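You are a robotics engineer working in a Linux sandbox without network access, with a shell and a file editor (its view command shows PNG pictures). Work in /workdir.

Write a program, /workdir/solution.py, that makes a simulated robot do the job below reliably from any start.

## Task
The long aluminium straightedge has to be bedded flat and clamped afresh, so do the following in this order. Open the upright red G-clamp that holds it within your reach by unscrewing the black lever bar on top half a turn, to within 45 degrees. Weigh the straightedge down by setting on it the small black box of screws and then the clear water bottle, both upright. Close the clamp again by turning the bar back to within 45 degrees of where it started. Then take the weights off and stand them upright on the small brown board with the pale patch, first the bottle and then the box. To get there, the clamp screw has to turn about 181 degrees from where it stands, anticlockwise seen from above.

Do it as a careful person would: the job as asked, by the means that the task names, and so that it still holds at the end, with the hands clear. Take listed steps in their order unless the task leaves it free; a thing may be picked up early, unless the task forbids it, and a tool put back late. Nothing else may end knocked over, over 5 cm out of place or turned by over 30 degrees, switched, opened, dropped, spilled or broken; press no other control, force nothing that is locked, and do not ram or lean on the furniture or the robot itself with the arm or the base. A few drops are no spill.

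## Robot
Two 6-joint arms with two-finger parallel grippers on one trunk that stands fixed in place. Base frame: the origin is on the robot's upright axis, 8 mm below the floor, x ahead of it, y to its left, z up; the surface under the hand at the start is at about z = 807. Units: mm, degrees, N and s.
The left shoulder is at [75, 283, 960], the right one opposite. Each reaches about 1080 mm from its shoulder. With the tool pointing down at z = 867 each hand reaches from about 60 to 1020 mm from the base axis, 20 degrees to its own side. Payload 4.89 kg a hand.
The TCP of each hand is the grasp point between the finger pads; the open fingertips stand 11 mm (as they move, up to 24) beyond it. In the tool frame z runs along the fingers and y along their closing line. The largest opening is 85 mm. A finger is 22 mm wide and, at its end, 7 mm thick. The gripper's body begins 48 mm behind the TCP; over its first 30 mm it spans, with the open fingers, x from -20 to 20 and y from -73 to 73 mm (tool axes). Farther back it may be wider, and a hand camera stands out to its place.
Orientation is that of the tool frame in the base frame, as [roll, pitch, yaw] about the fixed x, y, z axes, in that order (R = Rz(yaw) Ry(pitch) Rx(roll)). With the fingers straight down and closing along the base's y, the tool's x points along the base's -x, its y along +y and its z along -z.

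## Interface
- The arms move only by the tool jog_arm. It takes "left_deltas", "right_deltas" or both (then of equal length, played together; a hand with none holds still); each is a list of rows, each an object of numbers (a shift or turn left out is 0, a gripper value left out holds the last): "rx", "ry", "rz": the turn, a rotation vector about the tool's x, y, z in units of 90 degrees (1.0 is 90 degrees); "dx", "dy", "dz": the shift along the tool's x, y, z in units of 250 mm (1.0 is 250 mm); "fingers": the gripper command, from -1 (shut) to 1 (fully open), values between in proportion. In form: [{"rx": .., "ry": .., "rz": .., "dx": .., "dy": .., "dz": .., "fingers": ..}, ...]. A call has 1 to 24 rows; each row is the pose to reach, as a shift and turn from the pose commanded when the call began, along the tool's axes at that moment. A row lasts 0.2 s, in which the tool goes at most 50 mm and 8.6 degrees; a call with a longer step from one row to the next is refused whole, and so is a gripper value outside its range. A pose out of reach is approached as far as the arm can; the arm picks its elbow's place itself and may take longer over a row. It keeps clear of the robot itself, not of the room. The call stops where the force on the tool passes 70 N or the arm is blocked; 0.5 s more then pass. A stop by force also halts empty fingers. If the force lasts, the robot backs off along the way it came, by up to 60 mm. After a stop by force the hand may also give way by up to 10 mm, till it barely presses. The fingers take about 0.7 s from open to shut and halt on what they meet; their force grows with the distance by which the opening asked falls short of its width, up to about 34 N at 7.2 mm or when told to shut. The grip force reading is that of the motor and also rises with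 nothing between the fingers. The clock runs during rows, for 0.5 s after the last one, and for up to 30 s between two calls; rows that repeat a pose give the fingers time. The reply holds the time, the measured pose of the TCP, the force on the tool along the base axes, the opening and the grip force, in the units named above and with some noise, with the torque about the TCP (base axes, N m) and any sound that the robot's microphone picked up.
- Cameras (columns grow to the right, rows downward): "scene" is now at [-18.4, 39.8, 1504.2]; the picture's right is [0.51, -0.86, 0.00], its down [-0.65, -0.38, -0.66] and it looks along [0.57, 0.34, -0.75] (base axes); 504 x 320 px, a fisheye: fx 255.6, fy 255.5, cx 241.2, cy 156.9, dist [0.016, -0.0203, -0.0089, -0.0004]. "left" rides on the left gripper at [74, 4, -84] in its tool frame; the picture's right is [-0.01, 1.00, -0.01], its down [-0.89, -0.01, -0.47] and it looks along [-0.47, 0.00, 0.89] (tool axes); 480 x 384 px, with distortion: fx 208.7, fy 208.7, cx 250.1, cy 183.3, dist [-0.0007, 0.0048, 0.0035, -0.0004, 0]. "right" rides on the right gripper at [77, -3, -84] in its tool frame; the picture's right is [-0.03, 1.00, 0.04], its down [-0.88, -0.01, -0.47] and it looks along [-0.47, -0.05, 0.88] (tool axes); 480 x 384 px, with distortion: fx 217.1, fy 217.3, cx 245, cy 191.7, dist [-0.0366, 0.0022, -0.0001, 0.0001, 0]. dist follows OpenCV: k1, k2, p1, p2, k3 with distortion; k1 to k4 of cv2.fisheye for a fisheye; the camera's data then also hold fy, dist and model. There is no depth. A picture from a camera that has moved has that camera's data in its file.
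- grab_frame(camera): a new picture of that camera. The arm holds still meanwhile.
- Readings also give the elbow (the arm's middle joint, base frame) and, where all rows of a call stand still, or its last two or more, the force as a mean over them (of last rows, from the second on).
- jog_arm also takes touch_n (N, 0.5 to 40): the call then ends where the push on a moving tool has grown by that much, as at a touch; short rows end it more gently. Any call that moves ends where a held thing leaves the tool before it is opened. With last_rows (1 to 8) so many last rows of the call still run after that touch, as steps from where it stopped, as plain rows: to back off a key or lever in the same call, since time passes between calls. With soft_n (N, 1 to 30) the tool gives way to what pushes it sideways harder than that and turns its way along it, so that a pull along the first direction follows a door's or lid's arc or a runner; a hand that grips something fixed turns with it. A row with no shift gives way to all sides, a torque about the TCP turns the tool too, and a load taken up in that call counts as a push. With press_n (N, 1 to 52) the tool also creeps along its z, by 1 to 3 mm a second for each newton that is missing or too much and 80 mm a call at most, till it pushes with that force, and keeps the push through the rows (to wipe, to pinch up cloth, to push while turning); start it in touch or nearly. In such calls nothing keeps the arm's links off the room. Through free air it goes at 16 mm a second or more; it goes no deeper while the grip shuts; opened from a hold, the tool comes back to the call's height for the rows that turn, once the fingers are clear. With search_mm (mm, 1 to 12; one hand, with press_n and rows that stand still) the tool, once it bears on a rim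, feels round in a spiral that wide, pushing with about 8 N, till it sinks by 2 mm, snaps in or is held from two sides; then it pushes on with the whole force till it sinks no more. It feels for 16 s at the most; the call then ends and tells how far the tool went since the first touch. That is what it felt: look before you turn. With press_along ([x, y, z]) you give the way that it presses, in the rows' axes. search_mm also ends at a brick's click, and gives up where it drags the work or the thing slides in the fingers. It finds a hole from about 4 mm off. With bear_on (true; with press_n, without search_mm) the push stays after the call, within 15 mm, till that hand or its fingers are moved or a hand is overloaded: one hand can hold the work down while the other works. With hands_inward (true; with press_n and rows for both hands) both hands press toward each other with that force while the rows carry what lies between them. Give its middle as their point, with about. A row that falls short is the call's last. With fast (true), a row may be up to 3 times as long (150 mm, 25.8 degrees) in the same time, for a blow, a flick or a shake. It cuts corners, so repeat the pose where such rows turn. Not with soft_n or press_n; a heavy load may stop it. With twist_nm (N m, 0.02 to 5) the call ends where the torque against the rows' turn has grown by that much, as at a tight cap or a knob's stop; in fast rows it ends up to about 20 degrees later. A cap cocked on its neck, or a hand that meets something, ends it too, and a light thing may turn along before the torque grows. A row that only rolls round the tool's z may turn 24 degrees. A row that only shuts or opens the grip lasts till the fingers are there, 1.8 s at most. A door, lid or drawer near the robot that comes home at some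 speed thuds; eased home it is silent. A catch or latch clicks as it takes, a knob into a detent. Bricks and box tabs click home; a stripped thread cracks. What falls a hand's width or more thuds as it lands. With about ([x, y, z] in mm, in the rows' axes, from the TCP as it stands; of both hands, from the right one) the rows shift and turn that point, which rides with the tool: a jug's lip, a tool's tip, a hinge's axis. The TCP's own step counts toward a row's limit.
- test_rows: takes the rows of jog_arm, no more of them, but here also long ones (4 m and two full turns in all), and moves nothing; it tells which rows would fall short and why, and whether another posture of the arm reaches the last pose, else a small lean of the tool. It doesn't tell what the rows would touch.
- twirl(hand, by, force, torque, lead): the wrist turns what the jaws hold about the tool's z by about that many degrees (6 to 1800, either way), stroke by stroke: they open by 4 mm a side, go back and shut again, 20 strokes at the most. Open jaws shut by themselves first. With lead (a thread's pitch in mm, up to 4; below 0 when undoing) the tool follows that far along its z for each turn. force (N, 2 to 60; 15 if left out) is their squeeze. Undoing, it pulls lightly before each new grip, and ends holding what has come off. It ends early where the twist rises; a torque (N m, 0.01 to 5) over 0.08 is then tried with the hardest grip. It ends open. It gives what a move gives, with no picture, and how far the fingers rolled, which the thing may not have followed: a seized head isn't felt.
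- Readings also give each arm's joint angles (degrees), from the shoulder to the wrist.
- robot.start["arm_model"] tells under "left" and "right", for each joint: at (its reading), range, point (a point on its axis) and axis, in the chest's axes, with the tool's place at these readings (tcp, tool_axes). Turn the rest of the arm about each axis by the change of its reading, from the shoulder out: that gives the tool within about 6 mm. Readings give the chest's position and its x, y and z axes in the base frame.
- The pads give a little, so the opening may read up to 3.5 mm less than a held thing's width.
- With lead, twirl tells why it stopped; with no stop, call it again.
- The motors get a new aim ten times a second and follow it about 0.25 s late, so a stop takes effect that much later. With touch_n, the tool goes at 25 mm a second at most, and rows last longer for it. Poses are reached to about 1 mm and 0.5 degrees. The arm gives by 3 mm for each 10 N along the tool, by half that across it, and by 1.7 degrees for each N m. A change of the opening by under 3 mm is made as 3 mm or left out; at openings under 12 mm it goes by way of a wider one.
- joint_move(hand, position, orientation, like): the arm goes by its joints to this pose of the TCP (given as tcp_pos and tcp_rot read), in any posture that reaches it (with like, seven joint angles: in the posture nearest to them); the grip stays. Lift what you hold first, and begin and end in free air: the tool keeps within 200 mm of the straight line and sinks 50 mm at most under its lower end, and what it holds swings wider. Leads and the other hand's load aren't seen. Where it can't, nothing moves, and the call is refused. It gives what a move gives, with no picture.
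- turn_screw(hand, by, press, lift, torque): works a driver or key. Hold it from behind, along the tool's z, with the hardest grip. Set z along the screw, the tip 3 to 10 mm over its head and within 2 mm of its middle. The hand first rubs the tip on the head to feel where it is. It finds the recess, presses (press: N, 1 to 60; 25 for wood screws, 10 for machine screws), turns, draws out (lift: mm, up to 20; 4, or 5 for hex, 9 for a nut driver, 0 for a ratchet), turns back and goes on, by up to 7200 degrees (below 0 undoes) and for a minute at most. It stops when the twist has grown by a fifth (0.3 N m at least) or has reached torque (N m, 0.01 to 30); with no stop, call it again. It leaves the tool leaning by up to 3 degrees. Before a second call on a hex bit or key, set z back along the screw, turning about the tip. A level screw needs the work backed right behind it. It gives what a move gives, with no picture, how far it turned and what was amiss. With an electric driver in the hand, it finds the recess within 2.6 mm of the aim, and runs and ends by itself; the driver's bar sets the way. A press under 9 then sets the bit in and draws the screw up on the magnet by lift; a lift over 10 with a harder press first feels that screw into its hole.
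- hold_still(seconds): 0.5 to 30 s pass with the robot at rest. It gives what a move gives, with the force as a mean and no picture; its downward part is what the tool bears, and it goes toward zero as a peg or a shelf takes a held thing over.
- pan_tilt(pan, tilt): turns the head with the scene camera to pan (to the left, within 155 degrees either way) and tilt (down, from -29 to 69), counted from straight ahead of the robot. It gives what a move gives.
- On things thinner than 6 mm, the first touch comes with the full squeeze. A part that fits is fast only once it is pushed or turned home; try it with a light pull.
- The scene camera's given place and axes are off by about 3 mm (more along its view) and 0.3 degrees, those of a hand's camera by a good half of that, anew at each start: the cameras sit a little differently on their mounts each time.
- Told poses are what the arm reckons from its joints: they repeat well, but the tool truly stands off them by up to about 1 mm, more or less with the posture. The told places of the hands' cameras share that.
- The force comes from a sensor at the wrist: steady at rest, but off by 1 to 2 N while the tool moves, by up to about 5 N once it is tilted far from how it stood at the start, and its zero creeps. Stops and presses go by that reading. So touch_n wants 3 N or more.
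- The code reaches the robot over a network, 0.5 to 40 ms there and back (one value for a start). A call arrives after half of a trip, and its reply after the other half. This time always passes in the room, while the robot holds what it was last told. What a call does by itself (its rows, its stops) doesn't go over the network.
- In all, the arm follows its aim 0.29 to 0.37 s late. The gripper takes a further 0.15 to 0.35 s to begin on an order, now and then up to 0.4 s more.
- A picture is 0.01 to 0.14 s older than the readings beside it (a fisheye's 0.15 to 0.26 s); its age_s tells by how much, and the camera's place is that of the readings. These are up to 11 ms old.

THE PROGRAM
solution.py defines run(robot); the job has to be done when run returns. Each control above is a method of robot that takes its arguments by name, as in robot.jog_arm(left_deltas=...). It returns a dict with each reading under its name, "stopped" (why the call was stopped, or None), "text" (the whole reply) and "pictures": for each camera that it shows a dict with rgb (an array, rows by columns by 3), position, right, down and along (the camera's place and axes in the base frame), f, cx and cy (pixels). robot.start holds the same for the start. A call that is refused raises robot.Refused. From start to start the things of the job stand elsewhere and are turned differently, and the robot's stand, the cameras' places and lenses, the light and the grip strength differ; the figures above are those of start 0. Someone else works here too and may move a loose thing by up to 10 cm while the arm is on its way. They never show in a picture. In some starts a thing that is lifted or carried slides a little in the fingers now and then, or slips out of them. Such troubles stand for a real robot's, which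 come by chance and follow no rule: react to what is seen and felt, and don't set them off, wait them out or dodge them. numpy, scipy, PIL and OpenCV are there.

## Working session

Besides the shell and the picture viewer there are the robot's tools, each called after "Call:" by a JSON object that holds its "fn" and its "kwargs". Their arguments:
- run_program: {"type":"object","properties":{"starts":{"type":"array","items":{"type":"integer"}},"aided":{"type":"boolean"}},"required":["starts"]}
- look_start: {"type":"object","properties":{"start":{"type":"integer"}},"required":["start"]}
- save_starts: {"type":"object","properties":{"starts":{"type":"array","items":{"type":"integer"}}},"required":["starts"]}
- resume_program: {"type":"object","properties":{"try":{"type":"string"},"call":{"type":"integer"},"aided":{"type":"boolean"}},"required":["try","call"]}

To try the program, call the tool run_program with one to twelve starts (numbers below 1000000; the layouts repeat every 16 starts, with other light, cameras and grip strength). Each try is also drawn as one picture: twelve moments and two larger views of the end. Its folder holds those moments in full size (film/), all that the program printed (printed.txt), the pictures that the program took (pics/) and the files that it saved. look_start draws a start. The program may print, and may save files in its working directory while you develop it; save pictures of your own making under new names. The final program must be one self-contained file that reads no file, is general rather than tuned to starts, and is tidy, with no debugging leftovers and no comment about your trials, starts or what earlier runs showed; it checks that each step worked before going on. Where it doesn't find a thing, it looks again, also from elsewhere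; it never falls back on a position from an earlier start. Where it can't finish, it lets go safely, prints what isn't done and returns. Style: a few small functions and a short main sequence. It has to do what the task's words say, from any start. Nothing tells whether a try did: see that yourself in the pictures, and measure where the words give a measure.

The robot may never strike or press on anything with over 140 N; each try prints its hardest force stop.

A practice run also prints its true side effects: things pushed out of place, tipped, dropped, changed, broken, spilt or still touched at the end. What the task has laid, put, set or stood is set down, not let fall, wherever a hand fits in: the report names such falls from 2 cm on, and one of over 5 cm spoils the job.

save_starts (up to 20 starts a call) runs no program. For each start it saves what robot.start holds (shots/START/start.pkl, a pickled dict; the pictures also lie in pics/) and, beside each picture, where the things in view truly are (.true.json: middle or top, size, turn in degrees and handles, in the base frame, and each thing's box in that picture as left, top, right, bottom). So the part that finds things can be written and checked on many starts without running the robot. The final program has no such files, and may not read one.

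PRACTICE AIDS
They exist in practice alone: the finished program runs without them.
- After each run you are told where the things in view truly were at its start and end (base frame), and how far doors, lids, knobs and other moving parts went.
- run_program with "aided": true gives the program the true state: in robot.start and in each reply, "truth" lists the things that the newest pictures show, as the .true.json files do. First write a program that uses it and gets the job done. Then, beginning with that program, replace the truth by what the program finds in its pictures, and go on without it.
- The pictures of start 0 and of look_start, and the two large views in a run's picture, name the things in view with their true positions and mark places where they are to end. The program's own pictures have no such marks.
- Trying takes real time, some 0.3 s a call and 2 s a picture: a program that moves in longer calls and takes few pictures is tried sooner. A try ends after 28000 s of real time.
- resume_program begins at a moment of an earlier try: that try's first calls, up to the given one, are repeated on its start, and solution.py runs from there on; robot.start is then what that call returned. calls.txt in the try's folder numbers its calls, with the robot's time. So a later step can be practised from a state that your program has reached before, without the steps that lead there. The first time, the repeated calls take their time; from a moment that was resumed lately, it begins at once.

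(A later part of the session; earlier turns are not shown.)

Call:
{"fn": "run_program", "kwargs": {"starts": [16012,32013,64014,96015]}}

```text
start 16012: the program ran to its end; ended at 351 s after 233 calls; force stops 0; side effects: none; picture: runs/016_start16012/film.png
truly, at the start (base frame, mm): clamp screw middle [568.0, 23.0, 957.0], turned to 3655.5 degrees (shut 0.0, open 16650.0); box of wood screws middle [819.0, -139.0, 818.0], turned 59.0 degrees; aluminium straightedge middle [841.0, 16.0, 795.0], turned -91.0 degrees; water bottle middle [1037.0, -158.0, 898.0], turned 7.0 degrees; laminated test board middle [956.0, 236.0, 801.0], turned 161.0 degrees; base clamp knob middle [589.0, -272.0, 875.0], turned to -0.0 degrees (shut 0.0, open 180.0); router switch middle [514.0, -251.0, 861.0], turned to -12.0 degrees (shut -12.0, open 12.0); depth wheel middle [554.0, -309.0, 871.0], turned to -0.0 degrees (shut -160.0, open 91.0); near g-clamp middle [541.0, 59.0, 857.0], turned -53.0 degrees; trim router middle [541.0, -279.0, 828.0], turned 54.0 degrees; router base middle [593.0, -308.0, 831.0], slid to -0.0 (shut -14.0, open 8.0); collet nut middle [615.0, -324.0, 832.0], turned to 240.0 degrees (shut 0.0, open 240.0); clamp pad middle [568.0, 23.0, 804.0], slid to 40.6 (shut 0.0, open 185.0)
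truly, at the end (base frame, mm): clamp screw middle [566.0, 19.0, 957.0], turned to 3657.4 degrees (shut 0.0, open 16650.0); box of wood screws middle [902.0, 254.0, 836.0], turned -20.0 degrees; aluminium straightedge middle [841.0, 16.0, 795.0], turned -91.0 degrees; water bottle middle [1034.0, 209.0, 916.0], turned 28.0 degrees; laminated test board middle [956.0, 236.0, 801.0], turned 161.0 degrees; depth wheel middle [554.0, -309.0, 871.0], turned to -0.0 degrees (shut -160.0, open 91.0); base clamp knob middle [589.0, -272.0, 875.0], turned to -0.0 degrees (shut 0.0, open 180.0); router switch middle [514.0, -251.0, 861.0], turned to -12.0 degrees (shut -12.0, open 12.0); router base middle [593.0, -308.0, 831.0], slid to -0.0 (shut -14.0, open 8.0); trim router middle [541.0, -279.0, 828.0], turned 54.0 degrees; collet nut middle [615.0, -324.0, 832.0], turned to 240.0 degrees (shut 0.0, open 240.0); spindle lock middle [566.0, -242.0, 823.0], slid to 0.0 (shut 0.0, open 12.0)
truly, parts that move: clamp screw turns from 0 (shut) to 16650 (open) degrees: 3655.5 at the start, 3655.5 to 3838.2 on the way, 3657.4 at the end; base clamp knob turns from 0 (shut) to 180 (open) degrees: -0 at the start, -0 to -0 on the way, -0 at the end; router switch turns from -12 (shut) to 12 (open) degrees: -12 at the start, -12 to -12 on the way, -12 at the end; depth wheel turns from -160 (shut) to 91 (open) degrees: -0 at the start, -0 to -0 on the way, -0 at the end; router base slides from -14 (shut) to 8 (open) mm: -0 at the start, -0 to -0 on the way, -0 at the end; collet nut turns from 0 (shut) to 240 (open) degrees: 240 at the start, 240 to 240 on the way, 240 at the end; clamp pad slides from 0 (shut) to 185 (open) mm: 40.6 at the start, 40.6 to 42.6 on the way, 40.7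 at the end; spindle lock slides from 0 (shut) to 12 (open) mm: 0 at the start, 0 to 0 on the way, 0 at the end

start 32013: the program ran to its end; ended at 401 s after 259 calls; force stops 0; side effects: none; picture: runs/016_start32013/film.png
truly, at the start (base frame, mm): clamp screw middle [534.0, -23.0, 967.0], turned to 3655.5 degrees (shut 0.0, open 16650.0); box of wood screws middle [710.0, -336.0, 828.0], turned -177.0 degrees; aluminium straightedge middle [805.0, -55.0, 805.0], turned -96.0 degrees; water bottle middle [919.0, -278.0, 908.0], turned 33.0 degrees; laminated test board middle [671.0, 285.0, 811.0], turned -1.0 degrees; near g-clamp middle [510.0, 16.0, 867.0], turned -58.0 degrees; clamp pad middle [534.0, -23.0, 814.0], slid to 40.6 (shut 0.0, open 185.0); router switch middle [455.0, -290.0, 871.0], turned to -12.0 degrees (shut -12.0, open 12.0)
truly, at the end (base frame, mm): clamp screw middle [530.0, -26.0, 967.0], turned to 3655.2 degrees (shut 0.0, open 16650.0); box of wood screws middle [612.0, 287.0, 846.0], turned 180.0 degrees; aluminium straightedge middle [805.0, -55.0, 805.0], turned -96.0 degrees; water bottle middle [751.0, 285.0, 926.0], turned 44.0 degrees; laminated test board middle [671.0, 285.0, 811.0], turned -1.0 degrees; depth wheel middle [489.0, -352.0, 881.0], turned to -0.0 degrees (shut -160.0, open 91.0); base clamp knob middle [527.0, -318.0, 885.0], turned to -0.0 degrees (shut 0.0, open 180.0); lid middle [751.0, 285.0, 1030.0], turned 44.0 degrees; router switch middle [455.0, -290.0, 871.0], turned to -12.0 degrees (shut -12.0, open 12.0); router base middle [528.0, -355.0, 841.0], slid to -0.0 (shut -14.0, open 8.0); router spindle middle [542.0, -368.0, 842.0], turned to 0.0 degrees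 (shut 0.0, open 360.0); collet nut middle [548.0, -373.0, 842.0], turned to 240.0 degrees (shut 0.0, open 240.0); trim router middle [478.0, -321.0, 838.0], turned 48.0 degrees
truly, parts that move: clamp screw turns from 0 (shut) to 16650 (open) degrees: 3655.5 at the start, 3655.2 to 3835.4 on the way, 3655.2 at the end; clamp pad slides from 0 (shut) to 185 (open) mm: 40.6 at the start, 40.6 to 75 on the way, 75 at the end; router switch turns from -12 (shut) to 12 (open) degrees: -12 at the start, -12 to -12 on the way, -12 at the end; depth wheel turns from -160 (shut) to 91 (open) degrees: -0 at the start, -0 to -0 on the way, -0 at the end; base clamp knob turns from 0 (shut) to 180 (open) degrees: -0 at the start, -0 to -0 on the way, -0 at the end; router base slides from -14 (shut) to 8 (open) mm: -0 at the start, -0 to -0 on the way, -0 at the end; collet nut turns from 0 (shut) to 240 (open) degrees: 240 at the start, 240 to 240 on the way, 240 at the end; spindle lock slides from 0 (shut) to 12 (open) mm: 0 at the start, 0 to 0 on the way, 0 at the end

start 64014: the program ran to its end; ended at 356 s after 236 calls; force stops 0; side effects: none; picture: runs/016_start64014/film.png
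truly, at the start (base frame, mm): clamp screw middle [545.0, 11.0, 960.0], turned to 3655.5 degrees (shut 0.0, open 16650.0); box of wood screws middle [796.0, -180.0, 821.0], turned -105.0 degrees; aluminium straightedge middle [818.0, 19.0, 798.0], turned -88.0 degrees; water bottle middle [954.0, -161.0, 901.0], turned -50.0 degrees; laminated test board middle [648.0, 382.0, 804.0], turned -177.0 degrees; router switch middle [505.0, -265.0, 864.0], turned to -12.0 degrees (shut -12.0, open 12.0); base clamp knob middle [580.0, -282.0, 878.0], turned to -0.0 degrees (shut 0.0, open 180.0); depth wheel middle [548.0, -321.0, 874.0], turned to -0.0 degrees (shut -160.0, open 91.0); near g-clamp middle [516.0, 46.0, 860.0], turned -50.0 degrees; trim router middle [533.0, -292.0, 831.0], turned 56.0 degrees; spindle lock middle [556.0, -254.0, 826.0], slid to 0.0 (shut 0.0, open 12.0); router base middle [587.0, -318.0, 834.0], slid to -0.0 (shut -14.0, open 8.0); clamp pad middle [545.0, 11.0, 807.0], slid to 40.6 (shut 0.0, open 185.0)
truly, at the end (base frame, mm): clamp screw middle [547.0, 12.0, 960.0], turned to 3659.0 degrees (shut 0.0, open 16650.0); box of wood screws middle [590.0, 379.0, 839.0], turned -178.0 degrees; aluminium straightedge middle [818.0, 19.0, 798.0], turned -88.0 degrees; water bottle middle [729.0, 387.0, 919.0], turned -26.0 degrees; laminated test board middle [648.0, 382.0, 804.0], turned -177.0 degrees; lid middle [729.0, 387.0, 1023.0], turned -26.0 degrees; depth wheel middle [548.0, -321.0, 874.0], turned to -0.0 degrees (shut -160.0, open 91.0); base clamp knob middle [580.0, -282.0, 878.0], turned to -0.0 degrees (shut 0.0, open 180.0); router switch middle [505.0, -265.0, 864.0], turned to -12.0 degrees (shut -12.0, open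 12.0); router base middle [587.0, -318.0, 834.0], slid to -0.0 (shut -14.0, open 8.0); trim router middle [533.0, -292.0, 831.0], turned 56.0 degrees; collet nut middle [609.0, -333.0, 835.0], turned to 240.0 degrees (shut 0.0, open 240.0); spindle lock middle [556.0, -254.0, 826.0], slid to 0.0 (shut 0.0, open 12.0)
truly, parts that move: clamp screw turns from 0 (shut) to 16650 (open) degrees: 3655.5 at the start, 3655.5 to 3838 on the way, 3659 at the end; router switch turns from -12 (shut) to 12 (open) degrees: -12 at the start, -12 to -12 on the way, -12 at the end; base clamp knob turns from 0 (shut) to 180 (open) degrees: -0 at the start, -0 to -0 on the way, -0 at the end; depth wheel turns from -160 (shut) to 91 (open) degrees: -0 at the start, -0 to -0 on the way, -0 at the end; spindle lock slides from 0 (shut) to 12 (open) mm: 0 at the start, 0 to 0 on the way, 0 at the end; router base slides from -14 (shut) to 8 (open) mm: -0 at the start, -0 to -0 on the way, -0 at the end; clamp pad slides from 0 (shut) to 185 (open) mm: 40.6 at the start, 40.6 to 75 on the way, 40.7 at the end; collet nut turns from 0 (shut) to 240 (open) degrees: 240 at the start, 240 to 240 on the way, 240 at the end

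start 96015: the program ran to its end; ended at 350 s after 228 calls; force stops 0; side effects: none; picture: runs/016_start96015/film.png
truly, at the start (base frame, mm): clamp screw middle [551.0, 55.0, 957.0], turned to 3655.5 degrees (shut 0.0, open 16650.0); box of wood screws middle [694.0, -49.0, 817.0], turned -33.0 degrees; aluminium straightedge middle [823.0, 74.0, 794.0], turned -86.0 degrees; water bottle middle [954.0, -154.0, 898.0], turned -19.0 degrees; laminated test board middle [716.0, 300.0, 800.0], turned -6.0 degrees; router switch middle [523.0, -222.0, 861.0], turned to -12.0 degrees (shut -12.0, open 12.0); base clamp knob middle [599.0, -236.0, 875.0], turned to -0.0 degrees (shut 0.0, open 180.0); depth wheel middle [568.0, -276.0, 871.0], turned to -0.0 degrees (shut -160.0, open 91.0); trim router middle [552.0, -248.0, 828.0], turned 59.0 degrees; spindle lock middle [573.0, -209.0, 823.0], slid to 0.0 (shut 0.0, open 12.0); router base middle [607.0, -272.0, 831.0], slid to -0.0 (shut -14.0, open 8.0)
truly, at the end (base frame, mm): clamp screw middle [550.0, 51.0, 957.0], turned to 3657.6 degrees (shut 0.0, open 16650.0); box of wood screws middle [660.0, 314.0, 835.0], turned -112.0 degrees; aluminium straightedge middle [824.0, 73.0, 794.0], turned -86.0 degrees; water bottle middle [795.0, 325.0, 916.0], turned 4.0 degrees; laminated test board middle [716.0, 300.0, 800.0], turned -6.0 degrees; depth wheel middle [568.0, -276.0, 871.0], turned to -0.0 degrees (shut -160.0, open 91.0); lid middle [795.0, 325.0, 1019.0], turned 4.0 degrees; base clamp knob middle [599.0, -236.0, 875.0], turned to -0.0 degrees (shut 0.0, open 180.0); router switch middle [523.0, -222.0, 861.0], turned to -12.0 degrees (shut -12.0, open 12.0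); router base middle [607.0, -272.0, 831.0], slid to -0.0 (shut -14.0, open 8.0); trim router middle [552.0, -248.0, 828.0], turned 59.0 degrees; collet nut middle [630.0, -286.0, 832.0], turned to 240.0 degrees (shut 0.0, open 240.0)
truly, parts that move: clamp screw turns from 0 (shut) to 16650 (open) degrees: 3655.5 at the start, 3655.5 to 3834.9 on the way, 3657.6 at the end; router switch turns from -12 (shut) to 12 (open) degrees: -12 at the start, -12 to -12 on the way, -12 at the end; base clamp knob turns from 0 (shut) to 180 (open) degrees: -0 at the start, -0 to -0 on the way, -0 at the end; depth wheel turns from -160 (shut) to 91 (open) degrees: -0 at the start, -0 to -0 on the way, -0 at the end; spindle lock slides from 0 (shut) to 12 (open) mm: 0 at the start, 0 to 0 on the way, 0 at the end; router base slides from -14 (shut) to 8 (open) mm: -0 at the start, -0 to -0 on the way, -0 at the end; collet nut turns from 0 (shut) to 240 (open) degrees: 240 at the start, 240 to 240 on the way, 240 at the end; clamp pad slides from 0 (shut) to 185 (open) mm: 40.6 at the start, 40.6 to 42.6 on the way, 40.7 at the end
```

```bash
cd /workdir && for d in runs/016_*; do cat $d/printed.txt; python3 - "$d" <<'E'
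import sys,re
d=sys.argv[1]
c=[l.split() for l in open(d+'/calls.txt')]
s=''.join({'pan_tilt':'P','jog_arm':'j','hold_still':'h','grab_frame':'g'}[x[3]] for x in c).replace('ggg','G')
s=re.sub(r'Pj*hGPj*h',' | ',s)
s=re.sub(r'j+',lambda m:str(len(m.group())),s)
print(d[9:],len(c),s)
E
done
python3 - <<'E'
import glob,os
from PIL import Image, ImageDraw
for d,out in (('runs/016_start32013','/workdir/dev/chk_32013.png'),('runs/015_start412807','/workdir/dev/chk_412807.png')):
    fs=sorted(glob.glob('/workdir/'+d+'/pics/*_scene.png'))[1:]
    W,H=300,240
    n=len(fs); cols=6; rows=(n+cols-1)//cols
    im=Image.new('RGB',(cols*W,rows*H))
    for i,f in enumerate(fs):
        t=Image.open(f).crop((140,50,390,250)).resize((W,H),Image.LANCZOS)
        ImageDraw.Draw(t).text((2,2),os.path.basename(f)[:3],fill=(255,255,0))
        im.paste(t,((i%cols)*W,(i//cols)*H))
    im.save(out)
E
awk '{printf "%s:%s:%s ", $1,$2,substr($4,1,1)}' runs/016_start32013/calls.txt
```

```text
start16012 233  | 1G10G5G1G4GP1h | 1G1G11 | 1G1G1G11 | 1G9G5G2G1G5GP1h | 1G1G1G8G4 | 1G1G8G4 | 
start32013 259  | 1G10G5G1G4GP1h | 1G1G9 | 1G1G10 | 1G1G1G12 | 1G9G5G2G1G5GP1h | 1G1G1G10G4 | 2G1G9G4 | 
start64014 236  | 1G10G5G1G1G4GP1h | 1G1G12 | 1G1G1G11 | 1G9G5G1G5GP1h | 1G1G1G10G4 | 1G1G10G4 | 
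start96015 228  | 1G10G5G1G4GP1h | 2G1G10 | 1G1G1G12 | 1G9G5G2G5GP1h | 1G1G1G8G4 | 1G1G8G4 | 
1:1.3:p 2:4.2:j 3:7.1:j 4:8.1:h 5:8.1:g 6:8.1:g 7:8.1:g 8:18.7:p 9:19.7:h 10:23.6:j 11:23.7:g 12:23.7:g 13:23.7:g 14:25.6:j 15:29.1:j 16:32.6:j 17:36.0:j 18:37.5:j 19:39.2:j 20:40.9:j 21:42.6:j 22:44.3:j 23:46.0:j 24:46.0:g 25:46.0:g 26:46.0:g 27:48.0:j 28:49.7:j 29:51.4:j 30:53.0:j 31:54.7:j 32:54.8:g 33:54.8:g 34:54.8:g 35:56.7:j 36:56.7:g 37:56.7:g 38:56.8:g 39:58.5:j 40:60.0:j 41:61.5:j 42:66.0:j 43:66.0:g 44:66.1:g 45:66.1:g 46:67.6:p 47:71.5:j 48:72.5:h 49:73.5:p 50:74.5:h 51:74.5:g 52:74.5:g 53:74.5:g 54:77.4:p 55:78.4:h 56:82.3:j 57:82.3:g 58:82.3:g 59:82.3:g 60:85.2:j 61:85.2:g 62:85.3:g 63:85.3:g 64:88.2:j 65:92.5:j 66:93.8:j 67:95.9:j 68:99.3:j 69:102.6:j 70:105.6:j 71:107.1:j 72:109.6:j 73:110.6:p 74:114.7:j 75:115.7:h 76:115.7:g 77:115.7:g 78:115.8:g 79:118.5:p 80:119.6:h 81:123.8:j 82:123.8:g 83:123.8:g 84:123.9:g 85:126.7:j 86:126.7:g 87:126.7:g 88:126.7:g 89:129.5:j 90:133.7:j 91:135.0:j 92:137.1:j 93:140.7:j 94:144.3:j 95:147.8:j 96:149.6:j 97:150.9:j 98:153.4:j 99:154.4:p 100:159.1:j 101:160.1:h 102:160.1:g 103:160.1:g 104:160.1:g 105:162.8:p 106:163.8:h 107:168.1:j 108:168.1:g 109:168.1:g 110:168.1:g 111:171.0:j 112:171.0:g 113:171.0:g 114:171.0:g 115:173.7:j 116:173.7:g 117:173.7:g 118:173.7:g 119:176.3:j 120:180.6:j 121:182.1:j 122:184.4:j 123:187.7:j 124:190.9:j 125:194.1:j 126:197.3:j 127:200.8:j 128:203.0:j 129:204.5:j 130:207.0:j 131:208.0:p 132:212.5:j 133:213.5:h 134:213.5:g 135:213.5:g 136:213.5:g 137:216.0:p 138:217.1:h 139:221.0:j 140:221.0:g 141:221.1:g 142:221.1:g 143:223.0:j 144:226.7:j 145:230.1:j 146:232.3:j 147:233.9:j 148:235.6:j 149:237.3:j 150:239.0:j 151:240.7:j 152:240.7:g 153:240.8:g 154:240.8:g 155:242.7:j 156:244.4:j 157:246.1:j 158:247.8:j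 159:249.5:j 160:249.5:g 161:249.5:g 162:249.5:g 163:251.5:j 164:253.2:j 165:253.2:g 166:253.2:g 167:253.2:g 168:255.2:j 169:255.2:g 170:255.2:g 171:255.2:g 172:257.0:j 173:258.5:j 174:260.0:j 175:264.3:j 176:268.6:j 177:268.6:g 178:268.6:g 179:268.7:g 180:270.1:p 181:274.0:j 182:275.1:h 183:276.1:p 184:277.1:h 185:277.1:g 186:277.1:g 187:277.1:g 188:279.9:p 189:280.9:h 190:286.2:j 191:286.2:g 192:286.2:g 193:286.2:g 194:289.2:j 195:289.2:g 196:289.2:g 197:289.2:g 198:292.1:j 199:292.1:g 200:292.1:g 201:292.1:g 202:294.9:j 203:299.2:j 204:300.4:j 205:303.0:j 206:306.5:j 207:309.9:j 208:313.4:j 209:316.8:j 210:320.3:j 211:323.8:j 212:323.8:g 213:323.8:g 214:323.8:g 215:328.5:j 216:330.1:j 217:331.6:j 218:334.1:j 219:335.1:p 220:338.4:j 221:339.4:h 222:339.4:g 223:339.4:g 224:339.4:g 225:342.1:p 226:343.1:h 227:347.3:j 228:349.8:j 229:349.8:g 230:349.8:g 231:349.8:g 232:352.3:j 233:352.3:g 234:352.4:g 235:352.4:g 236:354.9:j 237:359.2:j 238:360.5:j 239:363.1:j 240:366.8:j 241:370.5:j 242:374.2:j 243:377.9:j 244:381.6:j 245:381.6:g 246:381.6:g 247:381.6:g 248:386.3:j 249:387.8:j 250:389.1:j 251:391.6:j 252:392.6:p 253:395.9:j 254:396.9:h 255:396.9:g 256:396.9:g 257:396.9:g 258:399.5:p 259:400.5:h 
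```

View /workdir/dev/chk_32013.png

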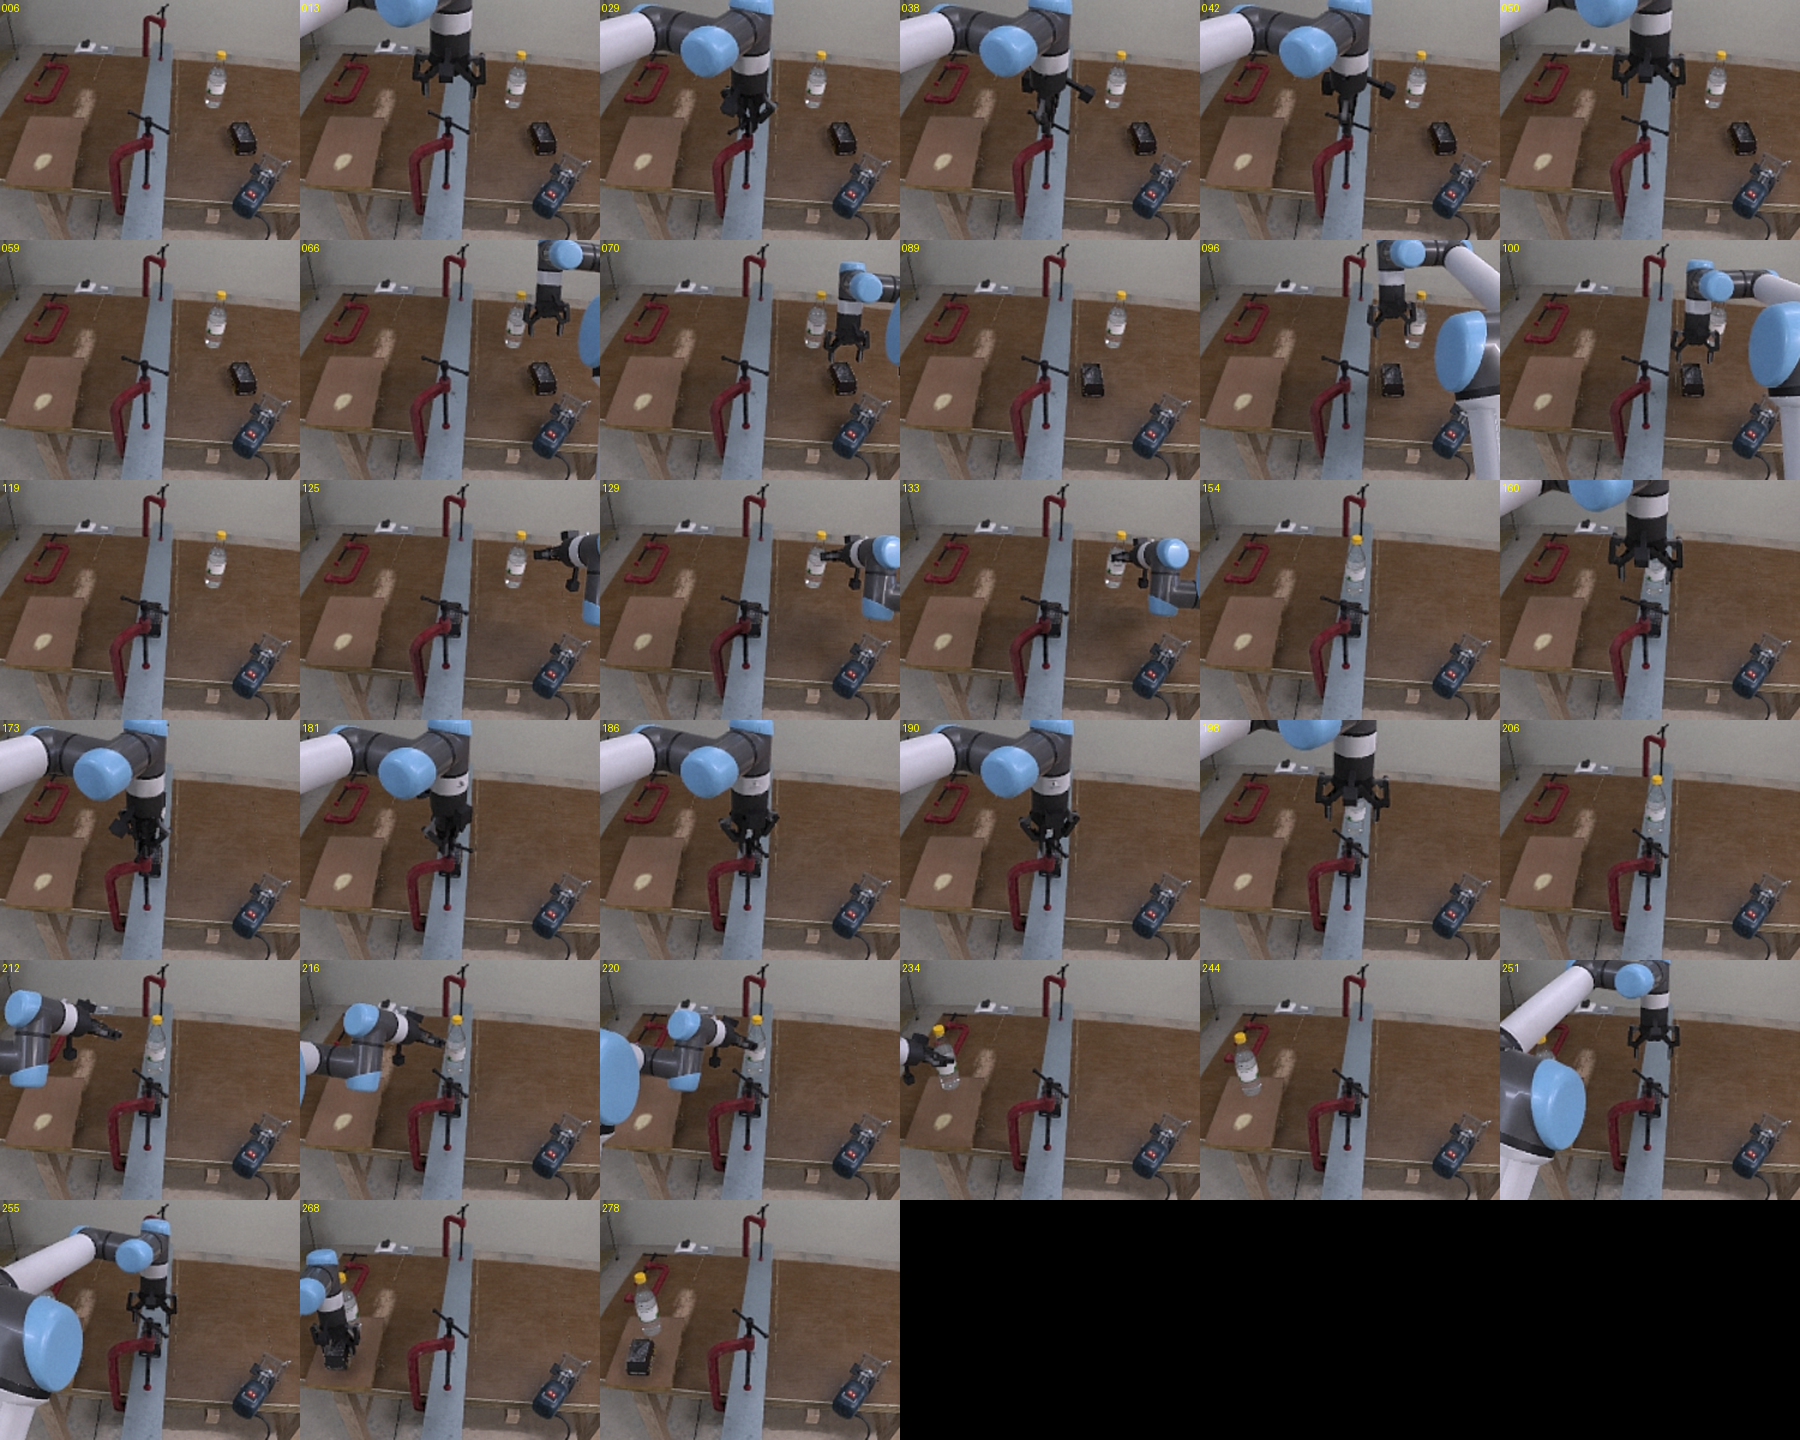

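```bash
cd /workdir && cmp solution.py dev/final.py && cat > solution.py <<'E'
def run(robot):
    s = robot.start
    print({k: s.get(k) for k in ("clock", "stopped", "left_width", "left_grip_force", "left_ft_force", "left_tcp_pos",
                                 "right_width", "right_grip_force", "right_ft_force", "right_tcp_pos")})
    print([l for l in s["text"].splitlines() if "sound" in l.lower() or "hear" in l.lower() or "thud" in l.lower()])
E
```

```text
(no output)
```

Call:
{"fn": "resume_program", "kwargs": {"try": "016_start32013", "call": 68}}

```text
start 32013: the program ran to its end; ended at 99 s after 0 calls; force stops 0; side effects: screw box is still touched; picture: runs/017_start32013/film.png
truly, at the start (base frame, mm): clamp screw middle [534.0, -23.0, 967.0], turned to 3655.5 degrees (shut 0.0, open 16650.0); box of wood screws middle [710.0, -336.0, 828.0], turned -177.0 degrees; aluminium straightedge middle [805.0, -55.0, 805.0], turned -96.0 degrees; water bottle middle [919.0, -278.0, 908.0], turned 33.0 degrees; laminated test board middle [671.0, 285.0, 811.0], turned -1.0 degrees; near g-clamp middle [510.0, 16.0, 867.0], turned -58.0 degrees; clamp pad middle [534.0, -23.0, 814.0], slid to 40.6 (shut 0.0, open 185.0); router switch middle [455.0, -290.0, 871.0], turned to -12.0 degrees (shut -12.0, open 12.0)
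truly, at the end (base frame, mm): clamp screw middle [526.0, -17.0, 968.0], turned to 3835.4 degrees (shut 0.0, open 16650.0); box of wood screws middle [708.0, -279.0, 857.0], turned -178.0 degrees; aluminium straightedge middle [805.0, -55.0, 805.0], turned -96.0 degrees; water bottle middle [919.0, -278.0, 908.0], turned 33.0 degrees; laminated test board middle [671.0, 285.0, 811.0], turned -1.0 degrees; base clamp knob middle [527.0, -318.0, 885.0], turned to -0.0 degrees (shut 0.0, open 180.0); router base middle [528.0, -355.0, 841.0], slid to -0.0 (shut -14.0, open 8.0); spindle lock middle [507.0, -287.0, 833.0], slid to 0.0 (shut 0.0, open 12.0); trim router middle [478.0, -321.0, 838.0], turned 48.0 degrees; router switch middle [455.0, -290.0, 871.0], turned to -12.0 degrees (shut -12.0, open 12.0); clamp pad middle [535.0, -22.0, 815.0], slid to 42.6 (shut 0.0, open 185.0); near g-clamp middle [502.0, 13.0, 863.0], turned -48.0 degrees
truly, parts that move: clamp screw turns from 0 (shut) to 16650 (open) degrees: 3655.5 at the start, 3655.5 to 3835.4 on the way, 3835.4 at the end; clamp pad slides from 0 (shut) to 185 (open) mm: 40.6 at the start, 40.6 to 42.6 on the way, 42.6 at the end; router switch turns from -12 (shut) to 12 (open) degrees: -12 at the start, -12 to -12 on the way, -12 at the end; depth wheel turns from -160 (shut) to 91 (open) degrees: -0 at the start, -0 to -0 on the way, -0 at the end; base clamp knob turns from 0 (shut) to 180 (open) degrees: -0 at the start, -0 to -0 on the way, -0 at the end; router base slides from -14 (shut) to 8 (open) mm: -0 at the start, -0 to -0 on the way, -0 at the end; collet nut turns from 0 (shut) to 240 (open) degrees: 240 at the start, 240 to 240 on the way, 240 at the end; spindle lock slides from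 0 (shut) to 12 (open) mm: 0 at the start, 0 to 0 on the way, 0 at the end
{'clock': 99.3, 'stopped': None, 'left_width': 85.1, 'left_grip_force': 0.0, 'left_ft_force': [-0.3, 1.2, 0.1], 'left_tcp_pos': [469.5, 399.9, 1228.9], 'right_width': 70.8, 'right_grip_force': 27.4, 'right_ft_force': [0.5, -0.5, -6.0], 'right_tcp_pos': [708.3, -279.1, 856.2]}
[]
```

Call:
{"fn": "resume_program", "kwargs": {"try": "016_start32013", "call": 69}}

```text
start 32013: the program ran to its end; ended at 103 s after 0 calls; force stops 0; side effects: screw box is still touched; picture: runs/018_start32013/film.png
truly, at the start (base frame, mm): clamp screw middle [534.0, -23.0, 967.0], turned to 3655.5 degrees (shut 0.0, open 16650.0); box of wood screws middle [710.0, -336.0, 828.0], turned -177.0 degrees; aluminium straightedge middle [805.0, -55.0, 805.0], turned -96.0 degrees; water bottle middle [919.0, -278.0, 908.0], turned 33.0 degrees; laminated test board middle [671.0, 285.0, 811.0], turned -1.0 degrees; near g-clamp middle [510.0, 16.0, 867.0], turned -58.0 degrees; clamp pad middle [534.0, -23.0, 814.0], slid to 40.6 (shut 0.0, open 185.0); router switch middle [455.0, -290.0, 871.0], turned to -12.0 degrees (shut -12.0, open 12.0)
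truly, at the end (base frame, mm): clamp screw middle [526.0, -17.0, 968.0], turned to 3835.4 degrees (shut 0.0, open 16650.0); box of wood screws middle [706.0, -219.0, 857.0], turned 180.0 degrees; aluminium straightedge middle [805.0, -55.0, 805.0], turned -96.0 degrees; water bottle middle [919.0, -278.0, 908.0], turned 33.0 degrees; laminated test board middle [671.0, 285.0, 811.0], turned -1.0 degrees; base clamp knob middle [527.0, -318.0, 885.0], turned to -0.0 degrees (shut 0.0, open 180.0); router base middle [528.0, -355.0, 841.0], slid to -0.0 (shut -14.0, open 8.0); trim router middle [478.0, -321.0, 838.0], turned 48.0 degrees; clamp pad middle [535.0, -22.0, 815.0], slid to 42.6 (shut 0.0, open 185.0); near g-clamp middle [502.0, 13.0, 863.0], turned -48.0 degrees
truly, parts that move: clamp screw turns from 0 (shut) to 16650 (open) degrees: 3655.5 at the start, 3655.5 to 3835.4 on the way, 3835.4 at the end; clamp pad slides from 0 (shut) to 185 (open) mm: 40.6 at the start, 40.6 to 42.6 on the way, 42.6 at the end; router switch turns from -12 (shut) to 12 (open) degrees: -12 at the start, -12 to -12 on the way, -12 at the end; base clamp knob turns from 0 (shut) to 180 (open) degrees: -0 at the start, -0 to -0 on the way, -0 at the end; router base slides from -14 (shut) to 8 (open) mm: -0 at the start, -0 to -0 on the way, -0 at the end
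{'clock': 102.6, 'stopped': None, 'left_width': 85.1, 'left_grip_force': 0.0, 'left_ft_force': [-0.4, 1.1, -0.3], 'left_tcp_pos': [469.5, 399.9, 1228.9], 'right_width': 70.8, 'right_grip_force': 27.4, 'right_ft_force': [0.4, -0.3, -5.7], 'right_tcp_pos': [706.4, -219.1, 856.6]}
[]
```

Call:
{"fn": "resume_program", "kwargs": {"try": "015_start412807", "call": 233}}

```text
start 412807: the program ran to its end; ended at 355 s after 0 calls; force stops 0; side effects: screw box is still touched; picture: runs/019_start412807/film.png
truly, at the start (base frame, mm): clamp screw middle [546.0, 73.0, 962.0], turned to 3655.5 degrees (shut 0.0, open 16650.0); box of wood screws middle [716.0, -125.0, 823.0], turned 101.0 degrees; aluminium straightedge middle [817.0, 101.0, 799.0], turned -84.0 degrees; water bottle middle [884.0, -46.0, 903.0], turned -8.0 degrees; laminated test board middle [908.0, 347.0, 806.0], turned -162.0 degrees; base clamp knob middle [603.0, -217.0, 880.0], turned to -0.0 degrees (shut 0.0, open 180.0); router switch middle [527.0, -206.0, 866.0], turned to -12.0 degrees (shut -12.0, open 12.0); depth wheel middle [574.0, -258.0, 876.0], turned to -0.0 degrees (shut -160.0, open 91.0); trim router middle [557.0, -230.0, 833.0], turned 61.0 degrees; router base middle [612.0, -253.0, 836.0], slid to -0.0 (shut -14.0, open 8.0); collet nut middle [636.0, -266.0, 837.0], turned to 240.0 degrees (shut 0.0, open 240.0); lid middle [884.0, -46.0, 1007.0], turned -8.0 degrees; near g-clamp middle [515.0, 105.0, 862.0], turned -46.0 degrees; v-groove router bit middle [730.0, -279.0, 800.0], turned -101.0 degrees; clamp pad middle [546.0, 73.0, 808.0], slid to 40.6 (shut 0.0, open 185.0)
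truly, at the end (base frame, mm): clamp screw middle [544.0, 69.0, 962.0], turned to 3659.9 degrees (shut 0.0, open 16650.0); box of wood screws middle [773.0, 98.0, 829.0], turned 6.0 degrees; aluminium straightedge middle [817.0, 100.0, 799.0], turned -84.0 degrees; water bottle middle [981.0, 376.0, 921.0], turned -8.0 degrees; laminated test board middle [908.0, 347.0, 806.0], turned -162.0 degrees; clamp pad middle [544.0, 69.0, 809.0], slid to 40.7 (shut 0.0, open 185.0); near g-clamp middle [520.0, 107.0, 862.0], turned -57.0 degrees; base clamp knob middle [603.0, -217.0, 880.0], turned to -0.0 degrees (shut 0.0, open 180.0); v-groove router bit middle [730.0, -279.0, 800.0], turned -101.0 degrees; router base middle [612.0, -253.0, 836.0], slid to -0.0 (shut -14.0, open 8.0); trim router middle [557.0, -230.0, 833.0], turned 61.0 degrees; collet nut middle [636.0, -266.0, 837.0], turned to 240.0 degrees (shut 0.0, open 240.0); router switch middle [527.0, -206.0, 866.0], turned to -12.0 degrees (shut -12.0, open 12.0); depth wheel middle [574.0, -258.0, 876.0], turned to -0.0 degrees (shut -160.0, open 91.0)
truly, parts that move: clamp screw turns from 0 (shut) to 16650 (open) degrees: 3655.5 at the start, 3655.5 to 3839.1 on the way, 3659.9 at the end; base clamp knob turns from 0 (shut) to 180 (open) degrees: -0 at the start, -0 to -0 on the way, -0 at the end; router switch turns from -12 (shut) to 12 (open) degrees: -12 at the start, -12 to -12 on the way, -12 at the end; depth wheel turns from -160 (shut) to 91 (open) degrees: -0 at the start, -0 to -0 on the way, -0 at the end; router base slides from -14 (shut) to 8 (open) mm: -0 at the start, -0 to -0 on the way, -0 at the end; collet nut turns from 0 (shut) to 240 (open) degrees: 240 at the start, 240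 to 240 on the way, 240 at the end; clamp pad slides from 0 (shut) to 185 (open) mm: 40.6 at the start, 40.6 to 75 on the way, 40.7 at the end; clamp screw turns from 0 (shut) to 16650 (open) degrees: 3839.1 at the start, 3839.1 to 3839.1 on the way, 3839.1 at the end
{'clock': 354.6, 'stopped': None, 'left_width': 70.8, 'left_grip_force': 32.6, 'left_ft_force': [-0.1, 0.8, 3.3], 'left_tcp_pos': [772.4, 98.0, 825.3], 'right_width': 85.2, 'right_grip_force': 0.0, 'right_ft_force': [0.0, 0.9, -0.7], 'right_tcp_pos': [470.8, -399.6, 1230.0]}
[]
```

Call:
{"fn": "resume_program", "kwargs": {"try": "015_start412807", "call": 234}}

```text
start 412807: the program ran to its end; ended at 357 s after 0 calls; force stops 0; side effects: screw box is still touched; picture: runs/020_start412807/film.png
truly, at the start (base frame, mm): clamp screw middle [546.0, 73.0, 962.0], turned to 3655.5 degrees (shut 0.0, open 16650.0); box of wood screws middle [716.0, -125.0, 823.0], turned 101.0 degrees; aluminium straightedge middle [817.0, 101.0, 799.0], turned -84.0 degrees; water bottle middle [884.0, -46.0, 903.0], turned -8.0 degrees; laminated test board middle [908.0, 347.0, 806.0], turned -162.0 degrees; base clamp knob middle [603.0, -217.0, 880.0], turned to -0.0 degrees (shut 0.0, open 180.0); router switch middle [527.0, -206.0, 866.0], turned to -12.0 degrees (shut -12.0, open 12.0); depth wheel middle [574.0, -258.0, 876.0], turned to -0.0 degrees (shut -160.0, open 91.0); trim router middle [557.0, -230.0, 833.0], turned 61.0 degrees; router base middle [612.0, -253.0, 836.0], slid to -0.0 (shut -14.0, open 8.0); collet nut middle [636.0, -266.0, 837.0], turned to 240.0 degrees (shut 0.0, open 240.0); lid middle [884.0, -46.0, 1007.0], turned -8.0 degrees; near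 g-clamp middle [515.0, 105.0, 862.0], turned -46.0 degrees; v-groove router bit middle [730.0, -279.0, 800.0], turned -101.0 degrees; clamp pad middle [546.0, 73.0, 808.0], slid to 40.6 (shut 0.0, open 185.0)
truly, at the end (base frame, mm): clamp screw middle [544.0, 69.0, 962.0], turned to 3659.9 degrees (shut 0.0, open 16650.0); box of wood screws middle [772.0, 98.0, 865.0], turned 7.0 degrees; aluminium straightedge middle [817.0, 100.0, 799.0], turned -84.0 degrees; water bottle middle [981.0, 376.0, 921.0], turned -8.0 degrees; laminated test board middle [908.0, 347.0, 806.0], turned -162.0 degrees; clamp pad middle [544.0, 69.0, 809.0], slid to 40.7 (shut 0.0, open 185.0); near g-clamp middle [520.0, 107.0, 862.0], turned -57.0 degrees; base clamp knob middle [603.0, -217.0, 880.0], turned to -0.0 degrees (shut 0.0, open 180.0); v-groove router bit middle [730.0, -279.0, 800.0], turned -101.0 degrees; router base middle [612.0, -253.0, 836.0], slid to -0.0 (shut -14.0, open 8.0); trim router middle [557.0, -230.0, 833.0], turned 61.0 degrees; collet nut middle [636.0, -266.0, 837.0], turned to 240.0 degrees (shut 0.0, open 240.0); router switch middle [527.0, -206.0, 866.0], turned to -12.0 degrees (shut -12.0, open 12.0); depth wheel middle [574.0, -258.0, 876.0], turned to -0.0 degrees (shut -160.0, open 91.0)
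truly, parts that move: clamp screw turns from 0 (shut) to 16650 (open) degrees: 3655.5 at the start, 3655.5 to 3659.9 on the way, 3659.9 at the end; base clamp knob turns from 0 (shut) to 180 (open) degrees: -0 at the start, -0 to -0 on the way, -0 at the end; router switch turns from -12 (shut) to 12 (open) degrees: -12 at the start, -12 to -12 on the way, -12 at the end; depth wheel turns from -160 (shut) to 91 (open) degrees: -0 at the start, -0 to -0 on the way, -0 at the end; router base slides from -14 (shut) to 8 (open) mm: -0 at the start, -0 to -0 on the way, -0 at the end; collet nut turns from 0 (shut) to 240 (open) degrees: 240 at the start, 240 to 240 on the way, 240 at the end; clamp pad slides from 0 (shut) to 185 (open) mm: 40.6 at the start, 40.6 to 40.7 on the way, 40.7 at the end
{'clock': 357.1, 'stopped': None, 'left_width': 70.8, 'left_grip_force': 32.8, 'left_ft_force': [1.1, 0.4, -6.5], 'left_tcp_pos': [771.1, 98.2, 861.9], 'right_width': 85.2, 'right_grip_force': 0.1, 'right_ft_force': [0.1, 0.9, -0.5], 'right_tcp_pos': [470.7, -399.7, 1230.1]}
[]
```

```bash
cd /workdir && cp dev/final.py solution.py && cmp solution.py runs/016_start32013/solution.py && echo restored
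```

```text
restored
```

```bash
cd /workdir && cat > solution.py <<'E'
def run(robot):
    s = robot.start
    print({k: s.get(k) for k in ("clock", "stopped", "left_width", "left_grip_force", "left_tcp_pos",
                                 "right_width", "right_grip_force", "right_tcp_pos")})
    print([l for l in s["text"].splitlines() if "sound" in l.lower() or "hear" in l.lower() or "thud" in l.lower()])
E
```

```text
(no output)
```

Call:
{"fn": "resume_program", "kwargs": {"try": "016_start32013", "call": 70}}

```text
start 32013: the program ran to its end; ended at 106 s after 0 calls; force stops 0; side effects: screw box is still touched; box of wood screws was let fall 2 cm into its place; picture: runs/021_start32013/film.png
truly, at the start (base frame, mm): clamp screw middle [534.0, -23.0, 967.0], turned to 3655.5 degrees (shut 0.0, open 16650.0); box of wood screws middle [710.0, -336.0, 828.0], turned -177.0 degrees; aluminium straightedge middle [805.0, -55.0, 805.0], turned -96.0 degrees; water bottle middle [919.0, -278.0, 908.0], turned 33.0 degrees; laminated test board middle [671.0, 285.0, 811.0], turned -1.0 degrees; near g-clamp middle [510.0, 16.0, 867.0], turned -58.0 degrees; clamp pad middle [534.0, -23.0, 814.0], slid to 40.6 (shut 0.0, open 185.0); router switch middle [455.0, -290.0, 871.0], turned to -12.0 degrees (shut -12.0, open 12.0)
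truly, at the end (base frame, mm): clamp screw middle [526.0, -17.0, 968.0], turned to 3835.4 degrees (shut 0.0, open 16650.0); box of wood screws middle [705.0, -167.0, 828.0], turned 179.0 degrees; aluminium straightedge middle [805.0, -55.0, 805.0], turned -96.0 degrees; water bottle middle [919.0, -278.0, 908.0], turned 33.0 degrees; laminated test board middle [671.0, 285.0, 811.0], turned -1.0 degrees; clamp pad middle [535.0, -22.0, 815.0], slid to 42.6 (shut 0.0, open 185.0); base clamp knob middle [527.0, -318.0, 885.0], turned to -0.0 degrees (shut 0.0, open 180.0); router base middle [528.0, -355.0, 841.0], slid to -0.0 (shut -14.0, open 8.0); trim router middle [478.0, -321.0, 838.0], turned 48.0 degrees; near g-clamp middle [502.0, 13.0, 863.0], turned -48.0 degrees
truly, parts that move: clamp screw turns from 0 (shut) to 16650 (open) degrees: 3655.5 at the start, 3655.5 to 3835.4 on the way, 3835.4 at the end; clamp pad slides from 0 (shut) to 185 (open) mm: 40.6 at the start, 40.6 to 42.6 on the way, 42.6 at the end; router switch turns from -12 (shut) to 12 (open) degrees: -12 at the start, -12 to -12 on the way, -12 at the end; base clamp knob turns from 0 (shut) to 180 (open) degrees: -0 at the start, -0 to -0 on the way, -0 at the end; router base slides from -14 (shut) to 8 (open) mm: -0 at the start, -0 to -0 on the way, -0 at the end
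{'clock': 105.6, 'stopped': "stopped in row 6 (right hand): the force on the tool changed by as much as was asked; the commanded pose now lies on the row's line, as far along as the tool got", 'left_width': 85.1, 'left_grip_force': 0.0, 'left_tcp_pos': [469.3, 400.1, 1228.9], 'right_width': 71.7, 'right_grip_force': 0.2, 'right_tcp_pos': [704.8, -169.4, 857.0]}
[]
```

Call:
{"fn": "resume_program", "kwargs": {"try": "015_start412807", "call": 235}}

```text
start 412807: the program ran to its end; ended at 361 s after 0 calls; force stops 0; side effects: screw box is still touched; picture: runs/022_start412807/film.png
truly, at the start (base frame, mm): clamp screw middle [546.0, 73.0, 962.0], turned to 3655.5 degrees (shut 0.0, open 16650.0); box of wood screws middle [716.0, -125.0, 823.0], turned 101.0 degrees; aluminium straightedge middle [817.0, 101.0, 799.0], turned -84.0 degrees; water bottle middle [884.0, -46.0, 903.0], turned -8.0 degrees; laminated test board middle [908.0, 347.0, 806.0], turned -162.0 degrees; base clamp knob middle [603.0, -217.0, 880.0], turned to -0.0 degrees (shut 0.0, open 180.0); router switch middle [527.0, -206.0, 866.0], turned to -12.0 degrees (shut -12.0, open 12.0); depth wheel middle [574.0, -258.0, 876.0], turned to -0.0 degrees (shut -160.0, open 91.0); trim router middle [557.0, -230.0, 833.0], turned 61.0 degrees; router base middle [612.0, -253.0, 836.0], slid to -0.0 (shut -14.0, open 8.0); collet nut middle [636.0, -266.0, 837.0], turned to 240.0 degrees (shut 0.0, open 240.0); lid middle [884.0, -46.0, 1007.0], turned -8.0 degrees; near g-clamp middle [515.0, 105.0, 862.0], turned -46.0 degrees; v-groove router bit middle [730.0, -279.0, 800.0], turned -101.0 degrees; clamp pad middle [546.0, 73.0, 808.0], slid to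 40.6 (shut 0.0, open 185.0)
truly, at the end (base frame, mm): clamp screw middle [544.0, 69.0, 962.0], turned to 3659.9 degrees (shut 0.0, open 16650.0); box of wood screws middle [792.0, 156.0, 867.0], turned 10.0 degrees; aluminium straightedge middle [817.0, 100.0, 799.0], turned -84.0 degrees; water bottle middle [981.0, 376.0, 921.0], turned -8.0 degrees; laminated test board middle [908.0, 347.0, 806.0], turned -162.0 degrees; clamp pad middle [544.0, 69.0, 809.0], slid to 40.7 (shut 0.0, open 185.0); near g-clamp middle [520.0, 107.0, 862.0], turned -57.0 degrees; depth wheel middle [574.0, -258.0, 876.0], turned to -0.0 degrees (shut -160.0, open 91.0); router switch middle [527.0, -206.0, 866.0], turned to -12.0 degrees (shut -12.0, open 12.0); base clamp knob middle [603.0, -217.0, 880.0], turned to -0.0 degrees (shut 0.0, open 180.0); spare g-clamp middle [965.0, 563.0, 808.0], turned 96.0 degrees; v-groove router bit middle [730.0, -279.0, 800.0], turned -101.0 degrees; router base middle [612.0, -253.0, 836.0], slid to -0.0 (shut -14.0, open 8.0); trim router middle [557.0, -230.0, 833.0], turned 61.0 degrees; collet nut middle [636.0, -266.0, 837.0], turned to 240.0 degrees (shut 0.0, open 240.0)
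truly, parts that move: clamp screw turns from 0 (shut) to 16650 (open) degrees: 3655.5 at the start, 3655.5 to 3659.9 on the way, 3659.9 at the end; base clamp knob turns from 0 (shut) to 180 (open) degrees: -0 at the start, -0 to -0 on the way, -0 at the end; router switch turns from -12 (shut) to 12 (open) degrees: -12 at the start, -12 to -12 on the way, -12 at the end; depth wheel turns from -160 (shut) to 91 (open) degrees: -0 at the start, -0 to -0 on the way, -0 at the end; router base slides from -14 (shut) to 8 (open) mm: -0 at the start, -0 to -0 on the way, -0 at the end; collet nut turns from 0 (shut) to 240 (open) degrees: 240 at the start, 240 to 240 on the way, 240 at the end; clamp pad slides from 0 (shut) to 185 (open) mm: 40.6 at the start, 40.6 to 40.7 on the way, 40.7 at the end
{'clock': 360.6, 'stopped': None, 'left_width': 70.8, 'left_grip_force': 32.8, 'left_tcp_pos': [791.5, 155.9, 863.8], 'right_width': 85.2, 'right_grip_force': 0.1, 'right_tcp_pos': [470.6, -399.7, 1230.1]}
[]
```

```bash
cd /workdir && cp dev/final.py solution.py && cmp solution.py runs/016_start32013/solution.py && python3 -c "import solution" && echo restored
```

```text
restored
```

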